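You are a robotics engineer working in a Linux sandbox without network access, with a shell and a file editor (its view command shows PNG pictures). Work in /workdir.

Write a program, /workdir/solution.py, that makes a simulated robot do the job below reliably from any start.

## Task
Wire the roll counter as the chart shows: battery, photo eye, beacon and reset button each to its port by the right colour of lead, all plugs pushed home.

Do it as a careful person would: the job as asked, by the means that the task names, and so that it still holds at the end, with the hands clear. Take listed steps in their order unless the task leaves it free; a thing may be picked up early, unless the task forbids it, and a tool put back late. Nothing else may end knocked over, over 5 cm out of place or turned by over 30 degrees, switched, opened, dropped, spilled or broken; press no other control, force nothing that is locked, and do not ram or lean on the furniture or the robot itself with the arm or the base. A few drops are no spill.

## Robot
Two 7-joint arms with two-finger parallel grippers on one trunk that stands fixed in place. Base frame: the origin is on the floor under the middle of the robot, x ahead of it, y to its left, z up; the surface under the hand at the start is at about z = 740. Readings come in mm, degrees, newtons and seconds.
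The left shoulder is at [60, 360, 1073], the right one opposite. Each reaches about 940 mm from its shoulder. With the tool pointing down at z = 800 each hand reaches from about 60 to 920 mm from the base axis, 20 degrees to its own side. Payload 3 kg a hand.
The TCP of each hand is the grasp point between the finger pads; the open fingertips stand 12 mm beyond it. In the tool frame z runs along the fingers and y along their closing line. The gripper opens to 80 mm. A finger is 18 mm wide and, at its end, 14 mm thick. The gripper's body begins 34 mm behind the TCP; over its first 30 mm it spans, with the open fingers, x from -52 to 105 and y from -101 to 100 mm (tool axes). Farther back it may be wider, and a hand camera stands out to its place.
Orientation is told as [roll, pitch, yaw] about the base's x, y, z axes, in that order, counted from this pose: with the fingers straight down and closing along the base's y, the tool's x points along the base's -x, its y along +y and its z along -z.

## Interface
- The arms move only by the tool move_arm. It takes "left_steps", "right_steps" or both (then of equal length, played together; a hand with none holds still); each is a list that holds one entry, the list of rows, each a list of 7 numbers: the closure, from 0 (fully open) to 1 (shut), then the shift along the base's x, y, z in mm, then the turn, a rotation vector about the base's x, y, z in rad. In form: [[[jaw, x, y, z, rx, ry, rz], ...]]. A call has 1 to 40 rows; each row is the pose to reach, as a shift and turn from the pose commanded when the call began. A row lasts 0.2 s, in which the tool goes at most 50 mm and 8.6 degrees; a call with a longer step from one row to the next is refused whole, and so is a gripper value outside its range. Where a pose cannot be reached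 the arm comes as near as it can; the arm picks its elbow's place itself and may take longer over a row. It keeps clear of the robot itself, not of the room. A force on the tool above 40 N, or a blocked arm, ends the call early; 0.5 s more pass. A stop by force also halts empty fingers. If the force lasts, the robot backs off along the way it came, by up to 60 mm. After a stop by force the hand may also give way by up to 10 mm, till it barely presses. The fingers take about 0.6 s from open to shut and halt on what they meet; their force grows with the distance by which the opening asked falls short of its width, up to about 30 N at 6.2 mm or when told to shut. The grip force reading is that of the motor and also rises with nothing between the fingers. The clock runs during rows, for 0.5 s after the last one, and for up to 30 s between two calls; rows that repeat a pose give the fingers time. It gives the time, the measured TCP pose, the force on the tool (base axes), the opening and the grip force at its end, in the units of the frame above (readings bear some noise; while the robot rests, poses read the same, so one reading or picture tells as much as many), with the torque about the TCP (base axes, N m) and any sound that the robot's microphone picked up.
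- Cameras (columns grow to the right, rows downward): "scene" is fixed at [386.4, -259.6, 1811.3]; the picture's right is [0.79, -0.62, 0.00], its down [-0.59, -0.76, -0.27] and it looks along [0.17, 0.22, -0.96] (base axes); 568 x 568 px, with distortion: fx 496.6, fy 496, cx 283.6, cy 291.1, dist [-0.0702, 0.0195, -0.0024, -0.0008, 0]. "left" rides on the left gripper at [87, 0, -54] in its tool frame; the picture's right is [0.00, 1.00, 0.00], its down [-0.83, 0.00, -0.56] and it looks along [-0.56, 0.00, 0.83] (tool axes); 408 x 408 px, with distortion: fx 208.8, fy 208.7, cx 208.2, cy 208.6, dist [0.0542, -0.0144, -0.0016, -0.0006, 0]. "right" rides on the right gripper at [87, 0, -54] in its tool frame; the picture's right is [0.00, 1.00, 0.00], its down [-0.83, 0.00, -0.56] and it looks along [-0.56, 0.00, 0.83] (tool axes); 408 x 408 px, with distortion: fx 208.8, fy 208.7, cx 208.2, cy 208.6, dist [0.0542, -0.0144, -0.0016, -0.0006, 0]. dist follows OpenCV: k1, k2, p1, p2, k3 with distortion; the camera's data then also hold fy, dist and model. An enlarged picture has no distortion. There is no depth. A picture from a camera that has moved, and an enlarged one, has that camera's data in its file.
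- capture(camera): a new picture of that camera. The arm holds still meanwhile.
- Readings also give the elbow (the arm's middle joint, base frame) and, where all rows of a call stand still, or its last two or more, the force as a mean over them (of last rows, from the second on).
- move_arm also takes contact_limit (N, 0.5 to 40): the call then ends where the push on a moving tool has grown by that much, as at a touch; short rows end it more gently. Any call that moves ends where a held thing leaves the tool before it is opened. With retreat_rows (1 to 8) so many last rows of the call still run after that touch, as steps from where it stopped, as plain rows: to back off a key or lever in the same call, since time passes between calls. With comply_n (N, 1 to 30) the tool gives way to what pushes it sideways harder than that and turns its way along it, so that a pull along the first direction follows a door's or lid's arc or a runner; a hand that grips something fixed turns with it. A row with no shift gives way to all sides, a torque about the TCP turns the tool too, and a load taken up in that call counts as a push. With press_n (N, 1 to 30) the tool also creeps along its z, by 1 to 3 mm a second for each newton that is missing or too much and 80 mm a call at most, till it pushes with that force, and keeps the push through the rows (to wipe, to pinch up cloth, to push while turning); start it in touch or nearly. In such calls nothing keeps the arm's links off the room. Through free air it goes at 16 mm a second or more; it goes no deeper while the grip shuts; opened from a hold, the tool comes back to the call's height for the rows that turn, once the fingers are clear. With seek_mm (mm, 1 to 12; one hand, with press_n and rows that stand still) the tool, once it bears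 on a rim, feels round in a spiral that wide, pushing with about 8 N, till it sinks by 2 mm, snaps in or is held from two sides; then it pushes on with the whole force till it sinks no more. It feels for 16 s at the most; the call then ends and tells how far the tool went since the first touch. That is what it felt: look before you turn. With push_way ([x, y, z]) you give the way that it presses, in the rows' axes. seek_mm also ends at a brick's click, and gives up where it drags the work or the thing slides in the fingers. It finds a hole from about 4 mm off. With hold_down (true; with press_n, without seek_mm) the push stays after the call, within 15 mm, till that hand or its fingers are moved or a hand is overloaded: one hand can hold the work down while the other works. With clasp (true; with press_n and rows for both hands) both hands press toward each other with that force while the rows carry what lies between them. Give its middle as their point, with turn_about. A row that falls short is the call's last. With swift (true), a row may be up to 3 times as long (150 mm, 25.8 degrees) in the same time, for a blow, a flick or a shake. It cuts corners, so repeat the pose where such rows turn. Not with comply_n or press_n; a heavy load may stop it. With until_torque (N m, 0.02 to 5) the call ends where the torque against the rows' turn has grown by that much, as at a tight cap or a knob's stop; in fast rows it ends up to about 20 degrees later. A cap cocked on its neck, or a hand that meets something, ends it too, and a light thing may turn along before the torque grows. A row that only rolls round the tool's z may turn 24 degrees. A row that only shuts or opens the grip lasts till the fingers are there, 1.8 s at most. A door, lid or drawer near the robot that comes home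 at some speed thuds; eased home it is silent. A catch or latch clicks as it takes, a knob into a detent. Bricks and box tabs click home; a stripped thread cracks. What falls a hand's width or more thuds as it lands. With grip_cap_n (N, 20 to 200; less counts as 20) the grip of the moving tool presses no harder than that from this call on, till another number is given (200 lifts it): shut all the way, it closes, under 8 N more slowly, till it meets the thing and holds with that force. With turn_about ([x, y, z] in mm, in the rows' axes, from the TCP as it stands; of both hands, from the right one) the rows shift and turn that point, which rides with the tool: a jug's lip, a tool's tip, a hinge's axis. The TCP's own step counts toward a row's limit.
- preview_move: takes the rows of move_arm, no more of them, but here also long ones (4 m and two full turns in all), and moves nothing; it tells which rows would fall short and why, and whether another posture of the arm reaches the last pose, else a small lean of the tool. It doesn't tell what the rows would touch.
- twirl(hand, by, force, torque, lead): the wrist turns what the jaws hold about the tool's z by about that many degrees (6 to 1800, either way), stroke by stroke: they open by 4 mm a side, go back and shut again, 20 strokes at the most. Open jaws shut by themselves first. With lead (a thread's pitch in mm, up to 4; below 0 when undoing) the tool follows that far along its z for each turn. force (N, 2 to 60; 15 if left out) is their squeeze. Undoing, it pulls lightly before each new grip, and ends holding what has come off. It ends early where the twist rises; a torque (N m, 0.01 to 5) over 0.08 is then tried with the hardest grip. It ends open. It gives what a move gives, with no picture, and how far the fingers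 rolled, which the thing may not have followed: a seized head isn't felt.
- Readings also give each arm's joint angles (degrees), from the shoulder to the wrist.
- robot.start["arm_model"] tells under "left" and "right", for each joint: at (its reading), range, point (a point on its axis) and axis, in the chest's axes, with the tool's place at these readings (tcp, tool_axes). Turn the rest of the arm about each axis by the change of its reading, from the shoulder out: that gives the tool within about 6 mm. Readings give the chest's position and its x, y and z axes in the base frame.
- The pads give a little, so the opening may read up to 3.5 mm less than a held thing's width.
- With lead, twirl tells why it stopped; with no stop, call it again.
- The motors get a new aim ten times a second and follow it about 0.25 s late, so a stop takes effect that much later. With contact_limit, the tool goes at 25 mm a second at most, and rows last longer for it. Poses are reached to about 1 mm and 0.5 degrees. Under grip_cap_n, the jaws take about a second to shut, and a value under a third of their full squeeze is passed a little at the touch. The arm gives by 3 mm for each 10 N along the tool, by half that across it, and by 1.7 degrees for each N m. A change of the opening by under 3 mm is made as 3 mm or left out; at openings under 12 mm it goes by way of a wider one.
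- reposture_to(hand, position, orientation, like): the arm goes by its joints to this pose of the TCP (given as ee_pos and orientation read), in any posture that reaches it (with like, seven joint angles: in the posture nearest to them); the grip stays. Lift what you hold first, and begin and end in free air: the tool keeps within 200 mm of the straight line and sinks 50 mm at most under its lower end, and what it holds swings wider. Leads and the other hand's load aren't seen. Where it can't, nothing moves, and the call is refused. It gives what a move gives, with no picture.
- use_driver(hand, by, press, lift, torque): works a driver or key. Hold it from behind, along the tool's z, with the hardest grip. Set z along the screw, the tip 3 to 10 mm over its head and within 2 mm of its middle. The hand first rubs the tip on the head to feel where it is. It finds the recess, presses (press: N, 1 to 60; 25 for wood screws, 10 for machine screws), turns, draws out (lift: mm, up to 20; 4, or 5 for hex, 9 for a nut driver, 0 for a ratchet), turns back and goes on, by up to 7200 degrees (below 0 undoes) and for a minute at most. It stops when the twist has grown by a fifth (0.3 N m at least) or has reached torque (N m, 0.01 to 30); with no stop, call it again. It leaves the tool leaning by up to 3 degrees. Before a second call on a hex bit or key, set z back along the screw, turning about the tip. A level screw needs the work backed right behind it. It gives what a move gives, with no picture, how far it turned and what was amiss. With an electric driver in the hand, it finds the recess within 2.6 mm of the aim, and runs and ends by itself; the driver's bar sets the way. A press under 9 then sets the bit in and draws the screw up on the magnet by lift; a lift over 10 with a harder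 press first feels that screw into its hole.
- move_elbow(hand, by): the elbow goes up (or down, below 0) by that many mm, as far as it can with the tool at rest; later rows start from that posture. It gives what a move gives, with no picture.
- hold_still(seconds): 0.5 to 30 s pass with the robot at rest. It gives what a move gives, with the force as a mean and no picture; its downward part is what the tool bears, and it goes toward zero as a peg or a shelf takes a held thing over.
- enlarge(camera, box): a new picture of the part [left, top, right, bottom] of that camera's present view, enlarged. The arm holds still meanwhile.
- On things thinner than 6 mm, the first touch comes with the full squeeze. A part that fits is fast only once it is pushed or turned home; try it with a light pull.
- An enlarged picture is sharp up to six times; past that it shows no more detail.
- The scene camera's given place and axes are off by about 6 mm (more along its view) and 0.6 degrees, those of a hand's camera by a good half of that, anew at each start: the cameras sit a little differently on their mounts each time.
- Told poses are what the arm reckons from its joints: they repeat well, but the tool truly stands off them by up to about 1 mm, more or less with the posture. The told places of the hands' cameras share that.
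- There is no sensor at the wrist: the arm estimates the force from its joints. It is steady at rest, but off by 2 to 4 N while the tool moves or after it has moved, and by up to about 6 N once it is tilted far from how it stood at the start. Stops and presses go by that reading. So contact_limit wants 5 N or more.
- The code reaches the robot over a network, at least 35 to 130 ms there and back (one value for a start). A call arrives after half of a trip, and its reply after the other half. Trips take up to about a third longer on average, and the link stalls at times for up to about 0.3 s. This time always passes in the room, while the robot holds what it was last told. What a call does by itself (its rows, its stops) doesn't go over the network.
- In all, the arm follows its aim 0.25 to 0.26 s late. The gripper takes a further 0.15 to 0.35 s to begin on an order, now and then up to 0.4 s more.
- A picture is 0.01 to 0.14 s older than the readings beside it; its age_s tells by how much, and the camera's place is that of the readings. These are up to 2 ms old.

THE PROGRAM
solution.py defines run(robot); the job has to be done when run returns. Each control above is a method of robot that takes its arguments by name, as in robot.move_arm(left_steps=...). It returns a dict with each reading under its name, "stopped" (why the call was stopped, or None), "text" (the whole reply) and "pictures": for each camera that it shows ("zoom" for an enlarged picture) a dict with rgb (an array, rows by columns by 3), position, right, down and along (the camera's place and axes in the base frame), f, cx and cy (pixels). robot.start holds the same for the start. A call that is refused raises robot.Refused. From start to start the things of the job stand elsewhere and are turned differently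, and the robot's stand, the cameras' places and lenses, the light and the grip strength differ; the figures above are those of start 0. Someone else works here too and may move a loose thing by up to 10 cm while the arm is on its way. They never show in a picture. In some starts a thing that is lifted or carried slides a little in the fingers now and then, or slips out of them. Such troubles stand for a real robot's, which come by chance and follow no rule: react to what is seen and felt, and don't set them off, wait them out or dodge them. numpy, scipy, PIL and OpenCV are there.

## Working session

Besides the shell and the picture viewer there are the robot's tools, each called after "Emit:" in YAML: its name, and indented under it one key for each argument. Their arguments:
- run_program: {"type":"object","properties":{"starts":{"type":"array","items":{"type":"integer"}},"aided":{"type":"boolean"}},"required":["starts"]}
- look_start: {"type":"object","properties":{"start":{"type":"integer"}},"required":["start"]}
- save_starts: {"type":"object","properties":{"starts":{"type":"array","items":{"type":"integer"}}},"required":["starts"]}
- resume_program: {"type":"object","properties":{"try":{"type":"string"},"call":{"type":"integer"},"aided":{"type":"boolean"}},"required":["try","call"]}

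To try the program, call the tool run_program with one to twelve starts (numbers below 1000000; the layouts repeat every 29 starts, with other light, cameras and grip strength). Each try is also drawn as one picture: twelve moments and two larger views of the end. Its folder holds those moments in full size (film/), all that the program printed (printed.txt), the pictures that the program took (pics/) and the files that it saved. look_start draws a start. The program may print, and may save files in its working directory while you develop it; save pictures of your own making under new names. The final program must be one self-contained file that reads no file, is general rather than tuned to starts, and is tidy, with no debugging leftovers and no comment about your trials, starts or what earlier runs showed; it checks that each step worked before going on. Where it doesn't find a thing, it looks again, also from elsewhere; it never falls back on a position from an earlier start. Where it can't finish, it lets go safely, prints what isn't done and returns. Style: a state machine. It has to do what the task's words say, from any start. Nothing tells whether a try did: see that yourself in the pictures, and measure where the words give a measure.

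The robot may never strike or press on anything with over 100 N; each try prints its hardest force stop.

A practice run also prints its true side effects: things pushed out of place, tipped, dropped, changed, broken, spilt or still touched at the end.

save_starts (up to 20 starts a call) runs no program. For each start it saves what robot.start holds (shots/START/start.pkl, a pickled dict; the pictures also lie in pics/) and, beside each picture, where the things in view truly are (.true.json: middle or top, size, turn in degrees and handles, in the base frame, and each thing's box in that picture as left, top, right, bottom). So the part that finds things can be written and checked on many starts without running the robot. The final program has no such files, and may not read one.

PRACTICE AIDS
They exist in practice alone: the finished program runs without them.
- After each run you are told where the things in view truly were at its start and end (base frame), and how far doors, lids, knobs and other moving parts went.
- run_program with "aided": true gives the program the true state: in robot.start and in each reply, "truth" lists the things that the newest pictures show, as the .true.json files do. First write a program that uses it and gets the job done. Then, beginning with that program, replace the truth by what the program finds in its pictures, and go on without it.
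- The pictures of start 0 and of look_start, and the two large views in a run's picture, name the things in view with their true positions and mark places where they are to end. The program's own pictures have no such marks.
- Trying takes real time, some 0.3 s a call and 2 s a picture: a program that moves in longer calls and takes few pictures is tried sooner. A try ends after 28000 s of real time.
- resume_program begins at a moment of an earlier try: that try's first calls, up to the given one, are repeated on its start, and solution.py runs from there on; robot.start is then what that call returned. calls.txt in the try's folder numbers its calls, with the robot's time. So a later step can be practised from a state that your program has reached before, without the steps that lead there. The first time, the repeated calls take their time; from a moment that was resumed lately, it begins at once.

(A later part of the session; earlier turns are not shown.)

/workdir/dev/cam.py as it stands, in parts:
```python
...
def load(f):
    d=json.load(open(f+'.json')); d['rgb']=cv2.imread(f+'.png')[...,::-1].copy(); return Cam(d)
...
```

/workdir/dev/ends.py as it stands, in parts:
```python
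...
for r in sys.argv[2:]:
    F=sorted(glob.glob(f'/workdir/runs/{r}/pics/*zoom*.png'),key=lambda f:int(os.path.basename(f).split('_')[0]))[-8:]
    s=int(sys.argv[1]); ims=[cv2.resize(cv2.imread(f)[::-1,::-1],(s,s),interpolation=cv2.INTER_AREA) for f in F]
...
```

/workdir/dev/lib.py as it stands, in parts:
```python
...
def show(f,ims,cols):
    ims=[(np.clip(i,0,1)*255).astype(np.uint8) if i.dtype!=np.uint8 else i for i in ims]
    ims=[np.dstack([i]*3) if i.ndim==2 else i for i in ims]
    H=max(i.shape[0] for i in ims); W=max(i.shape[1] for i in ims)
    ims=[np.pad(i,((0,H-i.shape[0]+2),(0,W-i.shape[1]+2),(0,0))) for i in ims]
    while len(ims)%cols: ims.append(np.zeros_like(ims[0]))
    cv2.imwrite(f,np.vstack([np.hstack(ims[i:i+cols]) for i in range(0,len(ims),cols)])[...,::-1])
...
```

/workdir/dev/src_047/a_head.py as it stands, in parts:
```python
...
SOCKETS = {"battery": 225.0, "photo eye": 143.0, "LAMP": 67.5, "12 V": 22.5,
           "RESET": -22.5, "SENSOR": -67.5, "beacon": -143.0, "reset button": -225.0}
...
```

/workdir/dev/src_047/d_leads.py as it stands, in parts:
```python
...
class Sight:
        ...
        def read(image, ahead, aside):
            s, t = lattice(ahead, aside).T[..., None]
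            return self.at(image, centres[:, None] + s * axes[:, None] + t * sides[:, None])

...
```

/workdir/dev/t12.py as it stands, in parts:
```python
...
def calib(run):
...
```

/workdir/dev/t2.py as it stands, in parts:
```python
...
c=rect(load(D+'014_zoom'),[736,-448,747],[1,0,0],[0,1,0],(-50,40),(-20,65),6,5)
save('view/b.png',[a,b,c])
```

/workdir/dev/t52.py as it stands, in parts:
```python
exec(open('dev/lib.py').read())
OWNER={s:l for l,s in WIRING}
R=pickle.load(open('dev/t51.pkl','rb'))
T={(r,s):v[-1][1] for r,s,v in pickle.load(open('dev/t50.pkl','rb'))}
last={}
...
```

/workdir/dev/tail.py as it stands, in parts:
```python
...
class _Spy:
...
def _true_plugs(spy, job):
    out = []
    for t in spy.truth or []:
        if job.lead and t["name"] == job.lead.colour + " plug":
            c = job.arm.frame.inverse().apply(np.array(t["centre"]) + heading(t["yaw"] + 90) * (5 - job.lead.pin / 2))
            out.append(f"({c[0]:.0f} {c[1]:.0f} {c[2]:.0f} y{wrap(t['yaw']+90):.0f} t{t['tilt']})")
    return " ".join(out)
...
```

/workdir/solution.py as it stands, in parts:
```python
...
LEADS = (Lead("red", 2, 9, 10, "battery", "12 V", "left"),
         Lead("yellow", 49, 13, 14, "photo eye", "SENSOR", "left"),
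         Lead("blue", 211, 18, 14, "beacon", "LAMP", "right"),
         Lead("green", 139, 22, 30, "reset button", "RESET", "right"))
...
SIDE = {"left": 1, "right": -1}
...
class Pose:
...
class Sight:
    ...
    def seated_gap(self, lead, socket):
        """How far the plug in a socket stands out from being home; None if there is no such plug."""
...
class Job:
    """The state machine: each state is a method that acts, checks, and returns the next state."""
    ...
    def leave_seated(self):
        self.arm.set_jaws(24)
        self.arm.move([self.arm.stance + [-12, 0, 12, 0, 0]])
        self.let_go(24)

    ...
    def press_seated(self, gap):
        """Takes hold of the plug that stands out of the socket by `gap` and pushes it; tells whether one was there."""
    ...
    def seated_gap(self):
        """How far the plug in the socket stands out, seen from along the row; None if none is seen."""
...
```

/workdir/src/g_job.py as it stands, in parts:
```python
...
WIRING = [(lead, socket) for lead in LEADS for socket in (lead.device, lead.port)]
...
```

```bash
cd /workdir; cat > dev/t53.py <<'E'
exec(open('dev/lib.py').read())
OWNER={s:l for l,s in WIRING}
R=pickle.load(open('dev/t51.pkl','rb'))
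T={(r,s):v[-1][1] for r,s,v in pickle.load(open('dev/t50.pkl','rb'))}
last={}
for run,n,s,g,rgb,eye in R:
    if g is not None: last[run,s]=(g,n,rgb.astype(np.float32),eye)
print(next(iter(last.values()))[3], next(iter(last.values()))[2].max())
ahead=np.arange(-20,45,.125); aside=np.arange(-12,12,.25)
def seam(g,rgb):
    lum=rgb.mean(2); best=[]
    a=ahead+g-30
    win=(a>-3)&(a<4)
    p=lum[win]
    p=ndimage.uniform_filter1d(p,5,axis=1)[:,abs(aside)<5]
    closed=ndimage.grey_closing(p,size=(21,1))
    return np.median((1-p/closed).max(0))
S=sorted([(seam(g,rgb),k) for k,(g,n,rgb,e) in last.items()],reverse=True)
pickle.dump(S,open('dev/t53.pkl','wb'))
v=np.array([x for x,_ in S]); print(np.histogram(v,np.arange(0,.8,.04)))
for t in (0,1,2,3):
    x=np.array([x for x,k in S if T.get(k)==t]); print(t,len(x),np.sort(x)[::-1][:30])
def tile(k,x):
    g,n,rgb,e=last[k]; i=int((30-g+20)*8); im=rgb[max(i-64,0):i+48].transpose(1,0,2)
    im=cv2.resize(im/ (255 if im.max()>2 else 1),(150,230)); im=(np.clip(im,0,1)*255).astype(np.uint8).copy()
    cv2.putText(im,k[0].replace('_start',' '),(2,14),0,.45,(255,255,255),1); cv2.putText(im,f'{x:.2f} t{T.get(k)}',(2,222),0,.45,(255,255,255),1); return im
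show('view/b.png',[tile(k,x) for x,k in S[:60]],10)
E
python3 dev/t53.py
```

```text
[ -4.08 108.92 163.7 ] 0.9399414
(array([345, 407, 147,  88,  34,  16,  10,   6,   2,   7,   5,   2,   1,   4,   5,   4,   2,   0,   0]), array([0.  , 0.04, 0.08, 0.12, 0.16, 0.2 , 0.24, 0.28, 0.32, 0.36, 0.4 , 0.44, 0.48, 0.52, 0.56, 0.6 , 0.64, 0.68, 0.72, 0.76]))
0 431 [0.58 0.58 0.51 0.43 0.43 0.42 0.4  0.37 0.33 0.3  0.29 0.27 0.25 0.25 0.24 0.23 0.23 0.22 0.21 0.21 0.21 0.2  0.19 0.19 0.19 0.18 0.18 0.18 0.18 0.17]
1 21 [0.66 0.64 0.62 0.58 0.56 0.55 0.41 0.37 0.36 0.31 0.25 0.2  0.15 0.14 0.13 0.12 0.12 0.11 0.1  0.06 0.04]
2 1 [0.32]
3 1 [0.19]
```

View /workdir/view/b.png

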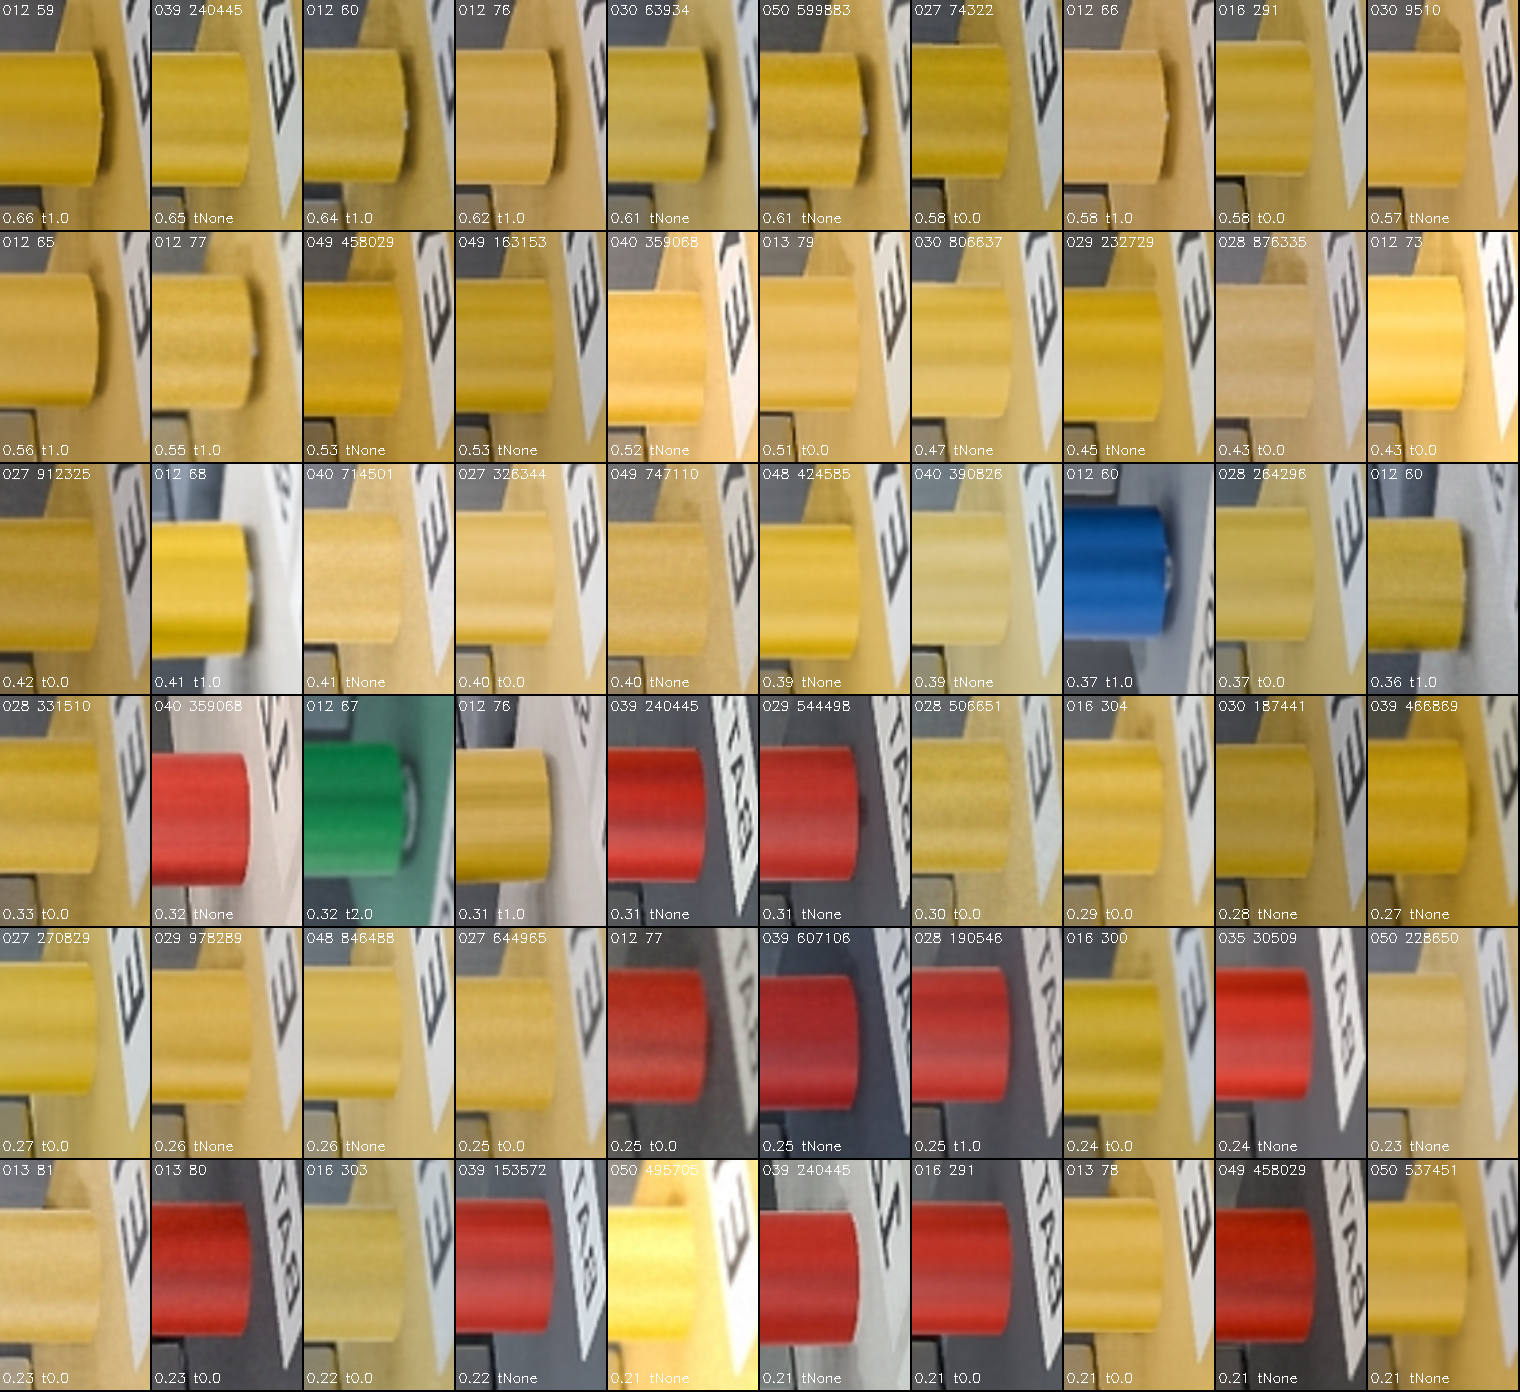

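```bash
cd /workdir; cat dev/surv.py; python3 dev/surv.py 050_start599883 100 300 240 6; awk '$1>=95 && $1<=290 {printf "%s:%s:%s ", $1,$2,substr($4,1,4)}' runs/050_start599883/calls.txt
```

```text
"""surv.py run from to size cols [all]: montage of a run's whole views (or all pictures) -> view/a.png"""
import glob, os, sys, cv2, numpy as np
run, a, b, s, cols = sys.argv[1], *map(int, sys.argv[2:6])
num = lambda f: int(os.path.basename(f).split('_')[0])
F = sorted([f for f in glob.glob(f'/workdir/runs/{run}/pics/*.png') if a <= num(f) <= b and (len(sys.argv) > 6 or 'zoom' not in f)], key=num)
print(len(F))
ims = []
for f in F:
    im = cv2.resize(cv2.imread(f)[::-1, ::-1], (s, s), interpolation=cv2.INTER_AREA).copy()
    cv2.putText(im, os.path.basename(f)[:-4], (3, 14), 0, 0.5, (0, 255, 255), 1); ims.append(im)
while len(ims) % cols: ims.append(ims[0] * 0)
cv2.imwrite('/workdir/view/a.png', np.vstack([np.hstack(ims[i:i + cols]) for i in range(0, len(ims), cols)]))
9
95:114.4:move 96:115.2:move 97:115.2:capt 98:116.0:enla 99:116.7:prev 100:118.8:move 101:118.8:enla 102:119.5:prev 103:121.0:move 104:122.2:move 105:124.0:move 106:125.3:move 107:129.8:move 108:134.8:move 109:135.7:move 110:135.8:enla 111:136.9:move 112:140.1:move 113:141.9:move 114:142.8:move 115:143.7:move 116:143.8:prev 117:145.6:move 118:146.3:move 119:146.3:capt 120:147.0:enla 121:149.5:prev 122:153.2:move 123:154.4:move 124:156.5:move 125:157.9:move 126:162.3:move 127:163.5:move 128:166.0:move 129:167.2:move 130:167.3:prev 131:169.5:move 132:170.2:move 133:170.3:capt 134:170.9:enla 135:171.6:prev 136:175.1:move 137:175.2:enla 138:175.7:prev 139:177.4:move 140:178.6:move 141:181.2:move 142:182.5:move 143:187.7:move 144:188.6:move 145:188.7:enla 146:189.9:move 147:193.0:move 148:195.2:move 149:195.9:move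 150:197.1:move 151:197.1:prev 152:200.1:move 153:200.8:move 154:200.9:prev 155:202.2:move 156:202.9:move 157:203.0:capt 158:203.8:enla 159:204.5:prev 160:206.0:move 161:206.1:enla 162:206.7:prev 163:208.4:move 164:209.6:move 165:211.9:move 166:213.1:move 167:217.1:move 168:222.0:move 169:222.9:move 170:223.0:enla 171:224.4:move 172:227.5:move 173:229.7:move 174:230.5:move 175:231.4:move 176:231.5:prev 177:233.2:move 178:234.0:move 179:234.0:capt 180:234.8:enla 181:235.5:prev 182:237.0:move 183:237.1:enla 184:237.8:prev 185:239.4:move 186:240.6:move 187:242.6:move 188:244.4:move 189:249.2:move 190:250.2:move 191:250.2:enla 192:251.4:move 193:254.5:move 194:256.9:move 195:258.8:move 196:260.2:move 197:261.1:move 198:273.8:move 199:274.9:move 200:276.3:move 201:277.6:move 202:277.6:prev 203:279.4:move 204:280.1:move 205:280.1:capt 206:281.0:enla 207:282.9:prev 208:286.4:move 209:287.6:move 210:289.8:move 211:291.1:move 212:294.1:move 213:296.8:move 214:297.9:move 215:298.0:prev 216:299.6:move 217:300.4:move 218:300.4:capt 219:301.2:enla 220:303.6:prev 221:306.8:move 222:308.0:move 223:310.3:move 224:311.7:move 225:313.0:move 226:314.4:move 227:314.4:prev 228:316.2:move 229:316.9:move 230:317.0:capt 231:317.8:enla 232:321.5:move 233:322.7:move 234:325.1:move 235:326.4:move 236:328.6:move 237:333.3:move 238:338.3:move 239:339.2:move 240:339.3:enla 241:340.6:move 242:343.8:move 243:345.4:move 244:346.1:move 245:347.1:move 246:347.1:prev 247:348.9:move 248:349.6:move 249:349.7:capt 250:350.4:enla 251:352.9:prev 252:356.9:move 253:358.2:move 254:360.3:move 255:361.9:move 256:367.3:move 257:368.4:move 258:370.0:move 259:371.1:move 260:371.2:prev 261:373.9:move 262:374.7:move 263:374.8:capt 264:375.5:enla 265:378.2:prev 266:381.6:move 267:382.7:move 268:385.3:move 269:386.6:move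 270:390.1:move 271:391.2:move 272:392.6:move 273:393.7:move 274:393.8:prev 275:396.3:move 276:397.1:move 277:397.1:capt 278:397.9:enla 279:398.7:prev 280:401.6:move 281:401.7:enla 282:402.4:prev 283:404.0:move 284:405.2:move 285:407.1:move 286:408.5:move 287:414.7:move 288:415.6:move 289:415.7:enla 290:416.8:move 
```

View /workdir/view/a.png

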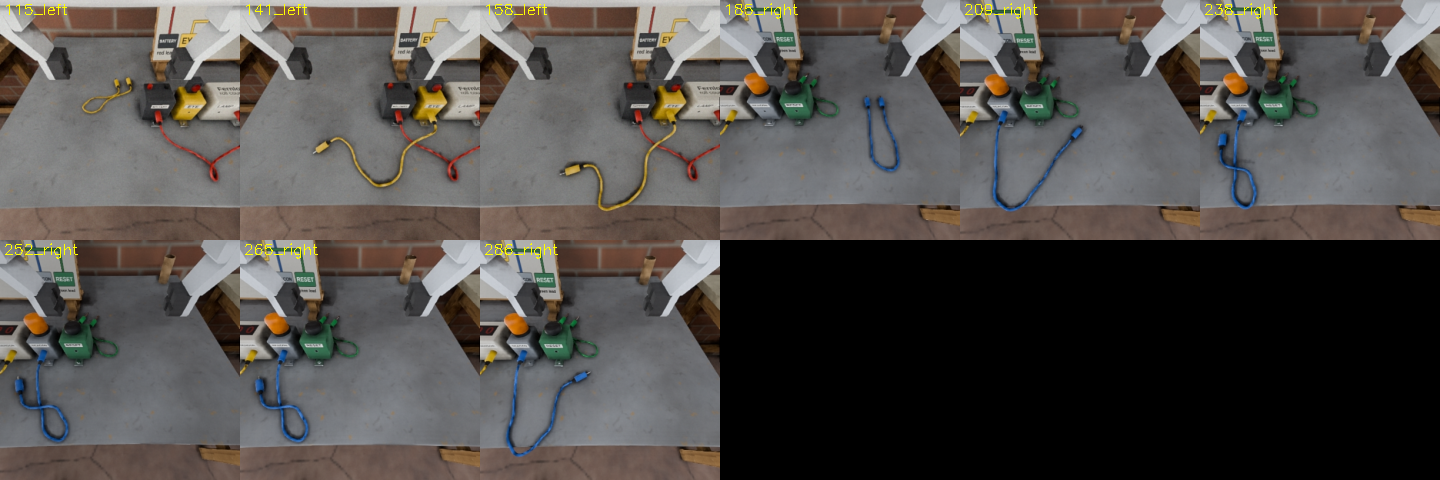

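```bash
cd /workdir; ls dev | tr '\n' ' '; echo; ls runs | grep -E '^04[2-5]'; tail -40 runs/045*/solution.py
```

```text
aims.pkl base.py cal.pkl cam.py cand_026.py ends.py final_018.py final_029.py final_035.py final_039.py final_041.py final_047.py first.py hand.py inhand.py lg.sh lib.py mkaims.py mont.py pv.py pv2.py rect.py row0.py rows.pkl shifts.py src_013 src_015 src_022 src_029 src_039 src_041 src_047 st.sh surv.py t1.py t10.py t11.py t12.py t13.py t14.py t15.py t16.py t17.py t2.py t20.py t21.pkl t21.py t22.py t23.py t24.py t25.py t26.py t27.pkl t27.py t28.py t29.py t3.py t30.py t31.py t32.py t33.py t34.py t35.py t36.py t37.pkl t37.py t38.pkl t38.py t39.py t4.py t40.py t41.py t42.py t43.py t44.pkl t44.py t45.pkl t45.py t46.py t47.pkl t47.py t47_old.pkl t48.py t49.py t5.py t50.pkl t50.py t51.pkl t51.py t52.py t53.pkl t53.py t54.py t55.py t6.py t7.py t8.py t9.py tail.py tail_blind.py tail_drop.py tail_look.py tail_resume.py 
042_start714501
043_start714501
044_start714501
045_start714501
def _took(self, grasp):
    _log("   take", grasp.stance, f"open {grasp.opening:.0f} thick {grasp.thickness}"); return _take(self, grasp)
Job.take = _took
_held = held_plug
def held_plug(view, tcp, lead):
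    p, b = _held(view, tcp, lead); _log(f"   held pitch {p.pitch:.1f} boot {b} centre", p.centre - tcp); return p, b
_screened = screened
def screened(view, tcp, lead):
    r = _screened(view, tcp, lead)
    if r: _log("   SCREENED")
    return r
DEV_LIMIT = 1500


# ---- temporary: resume with a rebuilt state
def run(robot):
    spy = _Spy(robot)
    start = dict(robot.start)
    start["pictures"] = {h: robot.capture(camera=h)["pictures"][h] for h in SIDE}
    start.setdefault("chest position", [0, 0, 1073])
    spy.start = start
    job = spy.job = Job(spy)
    frame = Pose(np.array([710.5288716006694, -49.03865187529817, 740.111801518066]), np.array([[0.9999983090464392, -0.0018389954493377182, 0.0], [0.0018389954493377182, 0.9999983090464392, 0.0], [0.0, 0.0, 1.0000000000000002]]))
    mounts = dict(left=Pose(np.array([1.4732117994566367, 1.6851392655753863, -2.8320736916302893]), np.array([[0.9999981718284741, 0.0018794074334670826, -0.00035237396169053966], [-0.0018788302401870085, 0.9999969045036323, 0.0016312510787688252], [0.00035543865632151045, -0.0016305860457069726, 0.999998607425285]])),
                  right=Pose(np.array([4.433738980567892, -0.20352948331590984, 2.8723566218636303]), np.array([[0.9999980821654285, 0.0017565302083853184, 0.0008661795956147354], [-0.0017582766982786404, 0.999996414648171, 0.00201969152487118], [-0.0008626288408810818, -0.0020212106348364437, 0.9999975852866109]])))
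    for h, a in job.arms.items():
        a.frame, a.mount = frame, mounts[h]
    job.plugged = set(SOCKETS) - {"RESET", "reset button"}
    job.firm = job.plugged - {"reset button"}
    job.lead, job.socket, job.arm = LEADS[3], "reset button", job.arms["right"]
    job.arm.opening = 0
    job.lay = Lay(job.lead, [], np.zeros((0, 3)), np.zeros((0, 3)))
    job.draw_back()
    state, seq = job.put_down, []
    while state:
        spy.state = state.__name__
        _log(f"{spy.state} {job.lead and job.lead.colour} {job.socket} t{spy.t}")
        seq.append(spy.state)
        state = state()
    print(" ".join(s for s in seq if s != "choose_socket"), len(job.checked))
```

```bash
cd /workdir
cat > dev/mkprobe.py <<'E'
"""mkprobe.py run body.py: solution.py = src + a resumed job with that run's calibration"""
exec(open('dev/t12.py').read())
run,body=sys.argv[1:3]; fr,m=calib(run)
P=lambda p:f"Pose(np.array({p.p.tolist()}), np.array({p.R.tolist()}))"
open('solution.py','w').write(src+open('dev/tail.py').read()+f'''

def run(robot):
    spy = _Spy(robot)
    start = dict(robot.start)
    start["pictures"] = {{h: robot.capture(camera=h)["pictures"][h] for h in SIDE}}
    start.setdefault("chest position", [0, 0, 1073])
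    spy.start = start
    job = spy.job = Job(spy)
    mounts = dict(left={P(m['left'])}, right={P(m['right'])})
    for h, a in job.arms.items():
        a.frame, a.mount = {P(fr)}, mounts[h]
'''+''.join('    '+l for l in open(body)))
E
cat > /tmp/body1.py <<'E'
job.plugged = {"battery", "12 V", "photo eye"}
job.lead, job.socket, job.arm = LEADS[1], "photo eye", job.arms["left"]
job.arm.opening = 0
print(robot.start["text"][:900])
print("stance", job.arm.stance)
job.leave_seated()
print("gap", job.seated_gap(), _true_plugs(spy, job))
print("pressed", job.press_seated(0))
print("gap", job.seated_gap(), _true_plugs(spy, job))
E
python3 dev/mkprobe.py 050_start599883 /tmp/body1.py && python3 -m py_compile solution.py
```

```text
(no output)
```

Emit:
resume_program:
  try: "050_start599883"
  call: 112
  aided: true

```text
start 599883: the program ran to its end; ended at 167 s after 21 calls; force stops 0; side effects: none; picture: runs/051_start599883/film.png
truly, at the start (base frame, mm): blue lead middle [651.0, -547.0, 743.0]; blue plug middle [768.0, -527.0, 747.0], turned -91.0 degrees; blue plug middle [767.0, -570.0, 747.0], turned -91.0 degrees; red lead middle [670.0, 227.0, 743.0]; red plug middle [785.0, 237.0, 747.0], turned -96.0 degrees; red plug middle [781.0, 193.0, 747.0], turned -96.0 degrees; green lead middle [779.0, -367.0, 743.0]; green plug middle [883.0, -312.0, 747.0], turned -113.0 degrees; green plug middle [865.0, -353.0, 747.0], turned -113.0 degrees; yellow lead middle [792.0, 267.0, 743.0]; yellow plug middle [866.0, 233.0, 747.0], turned -79.0 degrees; yellow plug middle [874.0, 189.0, 747.0], turned -79.0 degrees
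truly, at the end (base frame, mm): blue lead middle [651.0, -547.0, 743.0]; blue plug middle [768.0, -527.0, 747.0], turned -91.0 degrees; blue plug middle [767.0, -570.0, 747.0], turned -91.0 degrees; red lead middle [613.0, 24.0, 762.0]; red plug middle [695.0, 125.0, 780.0], turned -90.0 degrees; green lead middle [779.0, -367.0, 743.0]; green plug middle [883.0, -312.0, 747.0], turned -113.0 degrees; green plug middle [865.0, -353.0, 747.0], turned -113.0 degrees; yellow lead middle [601.0, 168.0, 759.0]; yellow plug middle [620.0, 319.0, 751.0], turned 35.0 degrees; yellow plug middle [697.0, 43.0, 780.0], turned -90.0 degrees
time: 140.1
left_ee_pos: [686.6, 43.0, 789.3]
left_orientation: [0.5, -23.0, 0.1]
left_contact_force: [-24.7, 5.6, 4.2]
left_mean force: [-16.13, 4.55, 3.17]
left_torque: [0.18, 0.07, 0.05]
left_width: 13.0
left_grip_force: 29.7
left_joint angles: [3.4, 49.2, 25.2, 98.3, -67.3, 28.0, 76.2]
left_elbow: [345.0, 308.0, 1223.0]
right_ee_pos: [562.2, -525.6, 1020.2]
right_orientation: [0.0, 0.0, 0.0]
right_contact_force: [-0.2, 0.3, -0.3]
right_mean force: [-0.24, 0.29, -0.35]
right_torque: [-0.05, -0.03, -0.05]
right_width: 80.0
right_grip_force: 0.0
right_joint angles: [-55.6, 0.3, 37.4, 126.2, -0.2, 53.6, -18.1]
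right_elbow: [139.0, -387.0, 1389.2]
left joints allow a turn about the tool's z of: [280.0, -120.0]
chest position: [-0.6, 0.2, 1072.9]
chest axes: [[1.0, 0.0, 0.0007], [0.0, 1.0, -0.0001], [-0.0007, 0.0001, 1.0]]
heard: snap
stance [-23.4 142.8  49.6  23.    0.3]
gap 0.5 (-85 415 11 y123 t68) (-15 143 40 y0 t90)
pressed True
gap 0.5 (-90 417 11 y125 t68) (-15 143 40 y0 t91)
```

```bash
cd /workdir; cat > /tmp/c2.py <<'E'
import glob,os,cv2,sys,numpy as np
ims=[]
for r in sys.argv[1:]:
  for f in sorted(glob.glob(f'/workdir/runs/{r}/pics/*zoom*.png'),key=lambda f:int(os.path.basename(f).split('_')[0]))[-4:]:
    im=cv2.imread(f)[::-1,::-1]; h,w=im.shape[:2]
    c=cv2.resize(im[int(h*.28):int(h*.62),0:int(w*.55)],(600,370),interpolation=cv2.INTER_CUBIC).copy()
    cv2.putText(c,r+' '+os.path.basename(f),(10,25),0,.6,(255,255,255),2); ims.append(c)
while len(ims)%2: ims.append(ims[0]*0)
cv2.imwrite('/workdir/view/b.png',np.vstack([np.hstack(ims[i:i+2]) for i in range(0,len(ims),2)]))
E
ls runs/051_start599883/pics | grep zoom; python3 /tmp/c2.py 051_start599883; cat runs/051_start599883/log.txt | cut -c1-200
```

```text
144_zoom.json
144_zoom.png
158_zoom.json
158_zoom.png
   1 t142.4 l 2r [-23.4 142.9  49.7  23.    0.3] F [-0.6, 0.4, -0.2] w 23.9 g 0.0 J [  3  49  25  98 -67  28  76]  
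   2 t143.2 l 1r [-27.6 143.4  61.3  23.8   0.1] F [-1.1, 1.6, 0.4] w 23.9 g 0.1 J [  3  47  25 101 -68  27  77]  
   3 t144.1 l 2r [-27.6 143.6 150.6  23.7   0.1] F [1.0, 0.9, 0.8] w 23.9 g 0.1 J [ -2  37  31 105 -58  31  68]  
   5 t147.3 l 13r [-32.8 157.5 149.9   0.2 -89.9] F [0.3, -0.1, 1.1] w 80.0 g 0.1 J [-17  53  56  91 -48  62 -39]  
   6 t148.1 l 1r [-32.8 157.3 149.9   0.2 -89.7] F [0.3, 0.2, 1.0] w 80.0 g 0.1 J [-17  53  56  91 -48  62 -38]  
   7 enlarge left
   gap yellow photo eye 0.5
   take [-24.  143.   49.6  25.    0. ] open 26 thick 14.0
   8 t152.5 l 16r [-24.  143.7  70.6  25.   -0.3] F [-0.9, 1.1, 0.7] w 26.5 g 0.1 J [  4  46  25 101 -68  27  77]  
   9 t153.7 l 1r [-24.2 142.7  52.7  24.9  -0.4] F [-0.7, 0.5, 1.0] w 26.5 g 0.2 J [  5  48  23  99 -70  26  79] {'contact_limit': 8} 
   10 t155.6 l 7r [-23.9 142.9  49.2  25.    0.4] F [0.0, 0.5, 1.1] w 26.5 g 0.0 J [  5  48  23  99 -70  25  80] {'contact_limit': 8} 
   11 t157.0 l 2r [-23.9 143.1  49.2  25.    0.4] F [-0.4, 1.1, 0.9] w 13.0 g 29.8 J [  5  48  23  99 -70  25  80]  
   12 t158.9 l 7r [-22.8 142.7  48.7  24.1   0.5] F [-29.2, 9.5, 7.0] w 12.8 g 29.9 J [  4  49  24  98 -68  26  78] {'press_n': 30} 
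   13 t160.9 l 2r [-22.9 142.9  48.7  24.    0.5] F [0.9, 0.2, 1.7] w 23.9 g 0.0 J [  5  49  23  99 -68  26  78]  
   14 t161.7 l 1r [-24.  143.6  61.7  25.1   0.6] F [0.8, 1.0, 1.1] w 23.9 g 0.1 J [  5  47  23 100 -69  26  79]  
   15 t162.7 l 2r [-23.7 143.4 149.7  25.1   0.6] F [0.0, 0.7, 0.4] w 23.9 g 0.1 J [  0  37  29 104 -59  30  70]  
   17 t165.9 l 13r [-33.4 157.5 149.5  -0.1 -90.1] F [0.3, -0.1, 0.9] w 79.8 g 0.1 J [-16  52  55  91 -48  62 -39]  
   18 t166.6 l 1r [-33.2 157.2 149.9  -0.1 -89.9] F [0.0, 0.0, 1.1] w 79.8 g 0.1 J [-16  52  55  91 -48  62 -39]  
   19 enlarge left
   gap yellow photo eye 0.5
```

View /workdir/view/b.png

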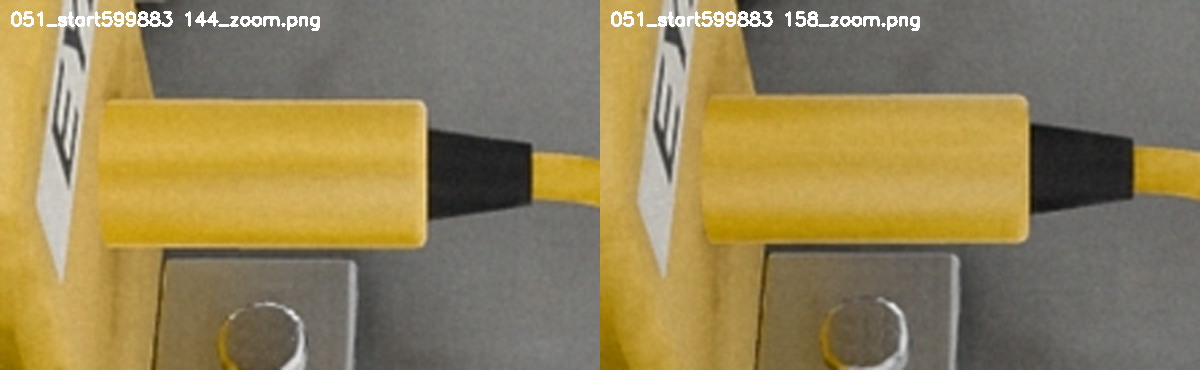

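```bash
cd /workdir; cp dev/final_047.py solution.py
python3 - <<'E'
s=open('dev/t53.py').read()
a=s.index('def seam'); b=s.index('S=sorted')
s=s[:a]+'''def seam(g,rgb):
    a=ahead+g-30
    p=rgb.max(2)[(a>-1.5)&(a<3.6)][:,abs(aside)<4.5]
    p=ndimage.uniform_filter1d(p,3,axis=1)
    sides=np.minimum(np.maximum.accumulate(p),np.maximum.accumulate(p[::-1])[::-1])
    return np.median((1-p/sides).max(0))
'''+s[b:]
s=s.replace("np.arange(0,.8,.04)","np.arange(0,.8,.03)")
open('dev/t56.py','w').write(s)
E
python3 dev/t56.py
```

```text
[ -4.08 108.92 163.7 ] 0.9399414
(array([ 33, 301, 283, 220,  88,  25,   8,  12,   9,   9,   5,  13,   7,   8,  17,  16,  14,   9,   4,   4,   0,   0,   0,   0,   0,   0]), array([0.  , 0.03, 0.06, 0.09, 0.12, 0.15, 0.18, 0.21, 0.24, 0.27, 0.3 , 0.33, 0.36, 0.39, 0.42, 0.45, 0.48, 0.51, 0.54, 0.57, 0.6 , 0.63, 0.66, 0.69, 0.72, 0.75, 0.78]))
0 431 [0.59 0.53 0.52 0.5  0.5  0.5  0.49 0.48 0.48 0.48 0.48 0.48 0.48 0.48 0.46 0.46 0.45 0.45 0.44 0.44 0.43 0.42 0.42 0.42 0.4  0.39 0.39 0.39 0.37 0.36]
1 21 [0.58 0.55 0.48 0.47 0.46 0.45 0.44 0.43 0.43 0.43 0.36 0.35 0.35 0.34 0.34 0.29 0.28 0.26 0.26 0.24 0.04]
2 1 [0.32]
3 1 [0.09]
```

View /workdir/view/b.png

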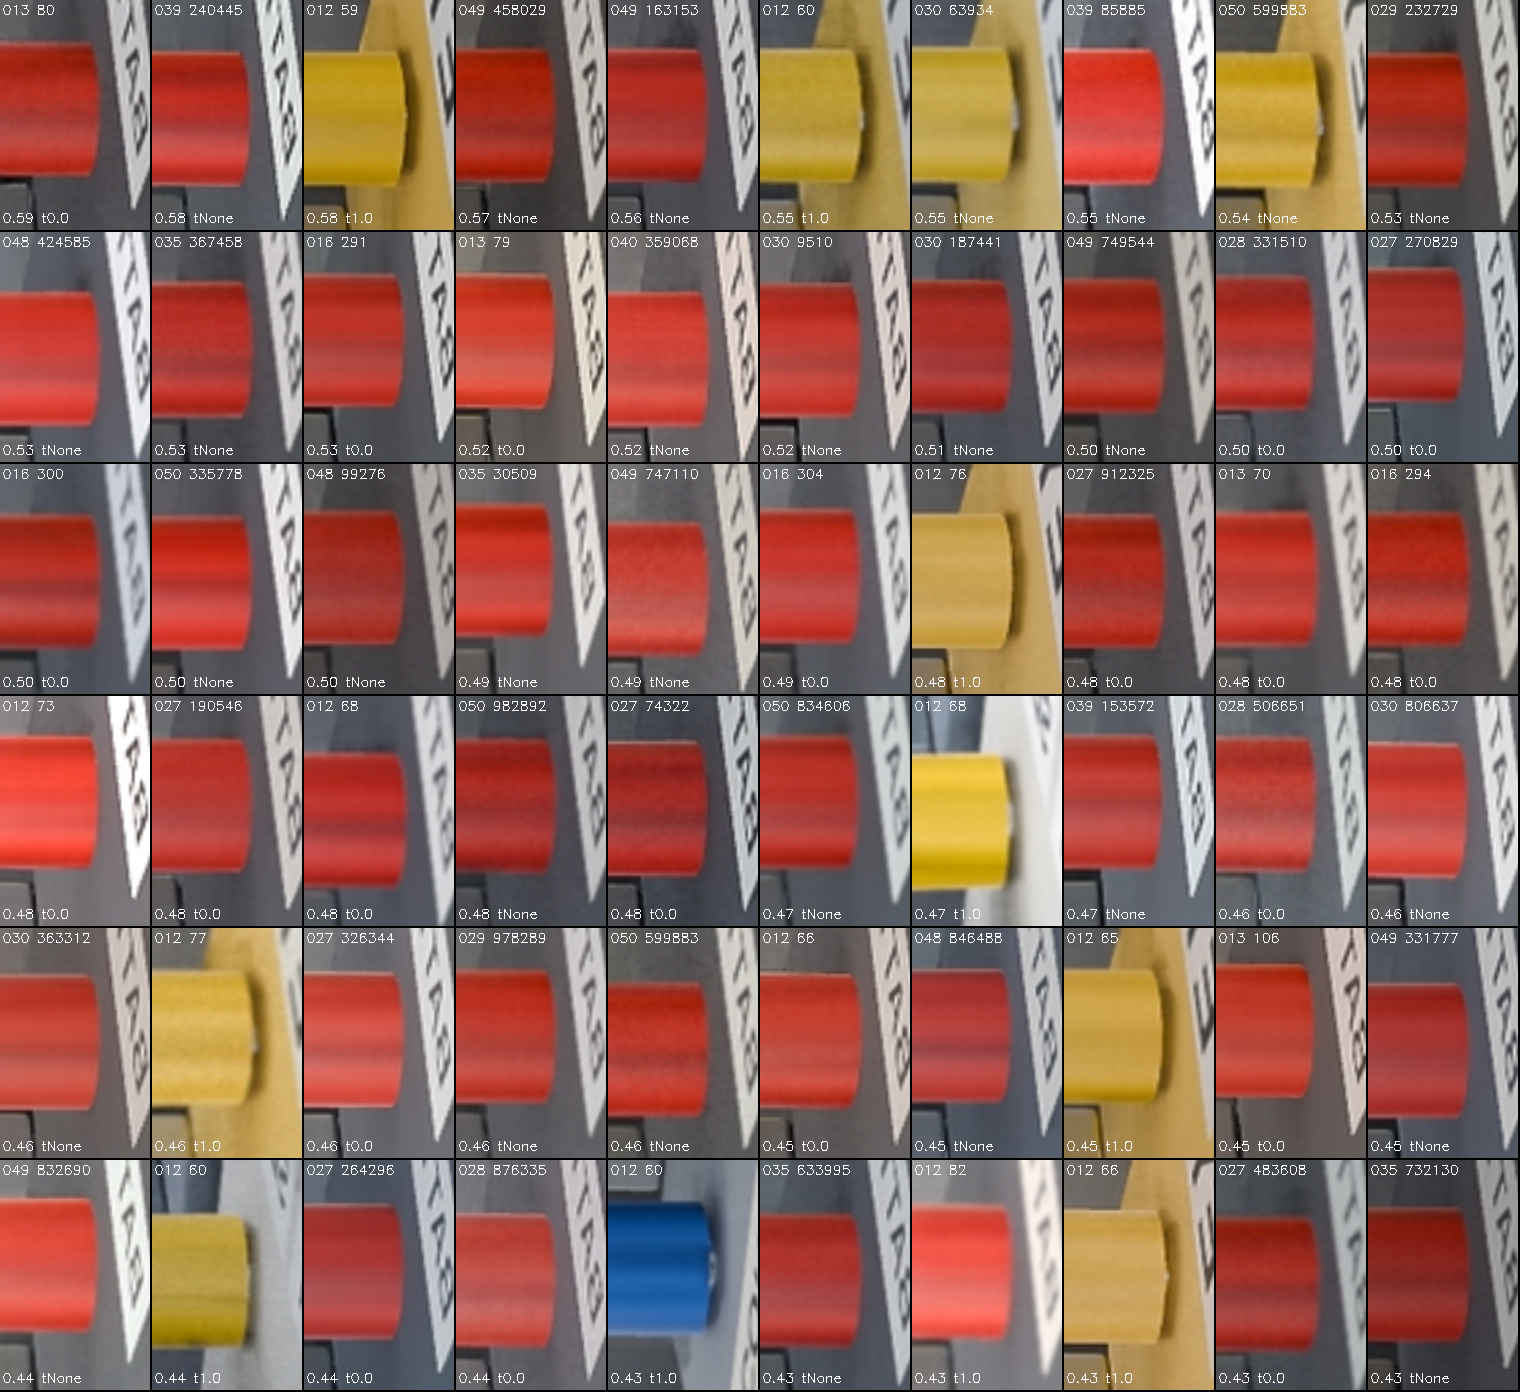

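```bash
cd /workdir; cat > dev/t57.py <<'E'
s=open('dev/t56.py').read(); exec(s[:s.index('def seam')])
def seam(g,rgb,far):
    a=ahead+g-30
    p=rgb.max(2)[(a>-1.0)&(a<far)][:,abs(aside)<4.5]
    p=ndimage.uniform_filter1d(p,3,axis=1)
    sides=np.minimum(np.maximum.accumulate(p),np.maximum.accumulate(p[::-1])[::-1])
    return np.median((1-p/sides).max(0))
for far in (2.4,2.7,3.0,3.3):
    S=sorted([(seam(g,rgb,far),k) for k,(g,n,rgb,e) in last.items()],reverse=True)
    print('far',far)
    for so in SOCKETS:
        print(' ',so,'out:',np.array([x for x,k in S if k[1]==so and T.get(k)]),'home:',np.array([x for x,k in S if k[1]==so and T.get(k)==0][:4]),'unknown:',np.array([x for x,k in S if k[1]==so and T.get(k) is None][:6]))
exec(s[s.index('def tile'):s.index("show('view")])
S=sorted([(seam(g,rgb,3.0),k) for k,(g,n,rgb,e) in last.items() if k[1]!='battery'],reverse=True)
show('view/b.png',[tile(k,x) for x,k in S[:40]],10)
E
python3 dev/t57.py
```

```text
[ -4.08 108.92 163.7 ] 0.9399414
far 2.4
  battery out: [0.09 0.01 0.01 0.01] home: [0.08 0.08 0.07 0.07] unknown: [0.21 0.1  0.07 0.06 0.06 0.06]
  photo eye out: [0.35 0.33 0.32 0.32 0.27 0.27] home: [0.08 0.08 0.07 0.07] unknown: [0.28 0.27 0.16 0.13 0.12 0.09]
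  LAMP out: [0.34 0.24] home: [0.2  0.2  0.15 0.15] unknown: [0.23 0.22 0.2  0.19 0.17 0.16]
  12 V out: [0.18] home: [0.18 0.16 0.16 0.15] unknown: [0.23 0.21 0.2  0.16 0.15 0.14]
  RESET out: [0.09] home: [0.14 0.14 0.12 0.11] unknown: [0.17 0.16 0.16 0.14 0.14 0.12]
  SENSOR out: [0.41 0.4  0.34 0.27 0.22] home: [0.1  0.06 0.06 0.06] unknown: [0.07 0.05 0.05 0.05 0.05 0.05]
  beacon out: [0.3  0.27 0.17] home: [0.18 0.14 0.14 0.12] unknown: [0.14 0.13 0.12 0.12 0.12 0.12]
  reset button out: [0.12] home: [0.15 0.12 0.1  0.09] unknown: [0.13 0.11 0.1  0.09 0.09 0.09]
far 2.7
  battery out: [0.1  0.02 0.02 0.02] home: [0.1  0.1  0.1  0.08] unknown: [0.32 0.23 0.12 0.1  0.09 0.08]
  photo eye out: [0.45 0.43 0.4  0.39 0.36 0.35] home: [0.1  0.08 0.08 0.07] unknown: [0.39 0.37 0.19 0.14 0.12 0.1 ]
  LAMP out: [0.35 0.26] home: [0.2  0.2  0.15 0.15] unknown: [0.23 0.22 0.2  0.19 0.17 0.16]
  12 V out: [0.24] home: [0.18 0.16 0.16 0.15] unknown: [0.23 0.21 0.2  0.16 0.15 0.14]
  RESET out: [0.09] home: [0.14 0.14 0.12 0.11] unknown: [0.18 0.16 0.16 0.14 0.14 0.12]
  SENSOR out: [0.44 0.42 0.34 0.27 0.23] home: [0.11 0.06 0.06 0.06] unknown: [0.07 0.06 0.05 0.05 0.05 0.05]
  beacon out: [0.32 0.27 0.26] home: [0.18 0.14 0.14 0.12] unknown: [0.14 0.13 0.13 0.12 0.12 0.12]
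  reset button out: [0.16] home: [0.15 0.12 0.1  0.09] unknown: [0.13 0.11 0.1  0.1  0.09 0.09]
far 3.0
  battery out: [0.1  0.1  0.03 0.02] home: [0.31 0.26 0.18 0.11] unknown: [0.48 0.47 0.39 0.32 0.32 0.28]
  photo eye out: [0.53 0.49 0.46 0.43 0.41 0.4 ] home: [0.1  0.09 0.08 0.08] unknown: [0.48 0.46 0.21 0.14 0.12 0.1 ]
  LAMP out: [0.36 0.26] home: [0.2  0.2  0.15 0.15] unknown: [0.23 0.22 0.2  0.19 0.17 0.16]
  12 V out: [0.24] home: [0.18 0.16 0.16 0.15] unknown: [0.23 0.21 0.2  0.16 0.15 0.14]
  RESET out: [0.09] home: [0.14 0.14 0.12 0.11] unknown: [0.18 0.16 0.16 0.14 0.14 0.12]
  SENSOR out: [0.46 0.42 0.34 0.28 0.23] home: [0.11 0.06 0.06 0.06] unknown: [0.07 0.06 0.06 0.06 0.06 0.05]
  beacon out: [0.37 0.33 0.28] home: [0.18 0.14 0.14 0.12] unknown: [0.14 0.13 0.13 0.13 0.13 0.12]
  reset button out: [0.2] home: [0.16 0.12 0.11 0.1 ] unknown: [0.13 0.11 0.11 0.1  0.1  0.1 ]
far 3.3
  battery out: [0.36 0.1  0.1  0.03] home: [0.55 0.48 0.47 0.47] unknown: [0.55 0.55 0.55 0.5  0.49 0.48]
  photo eye out: [0.56 0.54 0.48 0.45 0.45 0.43] home: [0.11 0.09 0.09 0.09] unknown: [0.54 0.54 0.21 0.15 0.13 0.11]
  LAMP out: [0.36 0.26] home: [0.2  0.2  0.15 0.15] unknown: [0.23 0.22 0.2  0.19 0.17 0.16]
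  12 V out: [0.25] home: [0.18 0.16 0.16 0.15] unknown: [0.23 0.21 0.2  0.16 0.15 0.14]
  RESET out: [0.09] home: [0.14 0.14 0.12 0.11] unknown: [0.18 0.16 0.16 0.14 0.14 0.12]
  SENSOR out: [0.47 0.43 0.35 0.28 0.24] home: [0.12 0.06 0.06 0.06] unknown: [0.07 0.07 0.06 0.06 0.06 0.06]
  beacon out: [0.43 0.34 0.28] home: [0.18 0.15 0.14 0.12] unknown: [0.15 0.14 0.14 0.13 0.13 0.12]
  reset button out: [0.28] home: [0.18 0.13 0.12 0.1 ] unknown: [0.13 0.12 0.11 0.11 0.11 0.11]Traceback (most recent call last):
  File "/workdir/dev/t57.py", line 13, in <module>
    exec(s[s.index('def tile'):s.index("show('view")])
           ~~~~~~~^^^^^^^^^^^^
ValueError: substring not found
```

View /workdir/view/b.png

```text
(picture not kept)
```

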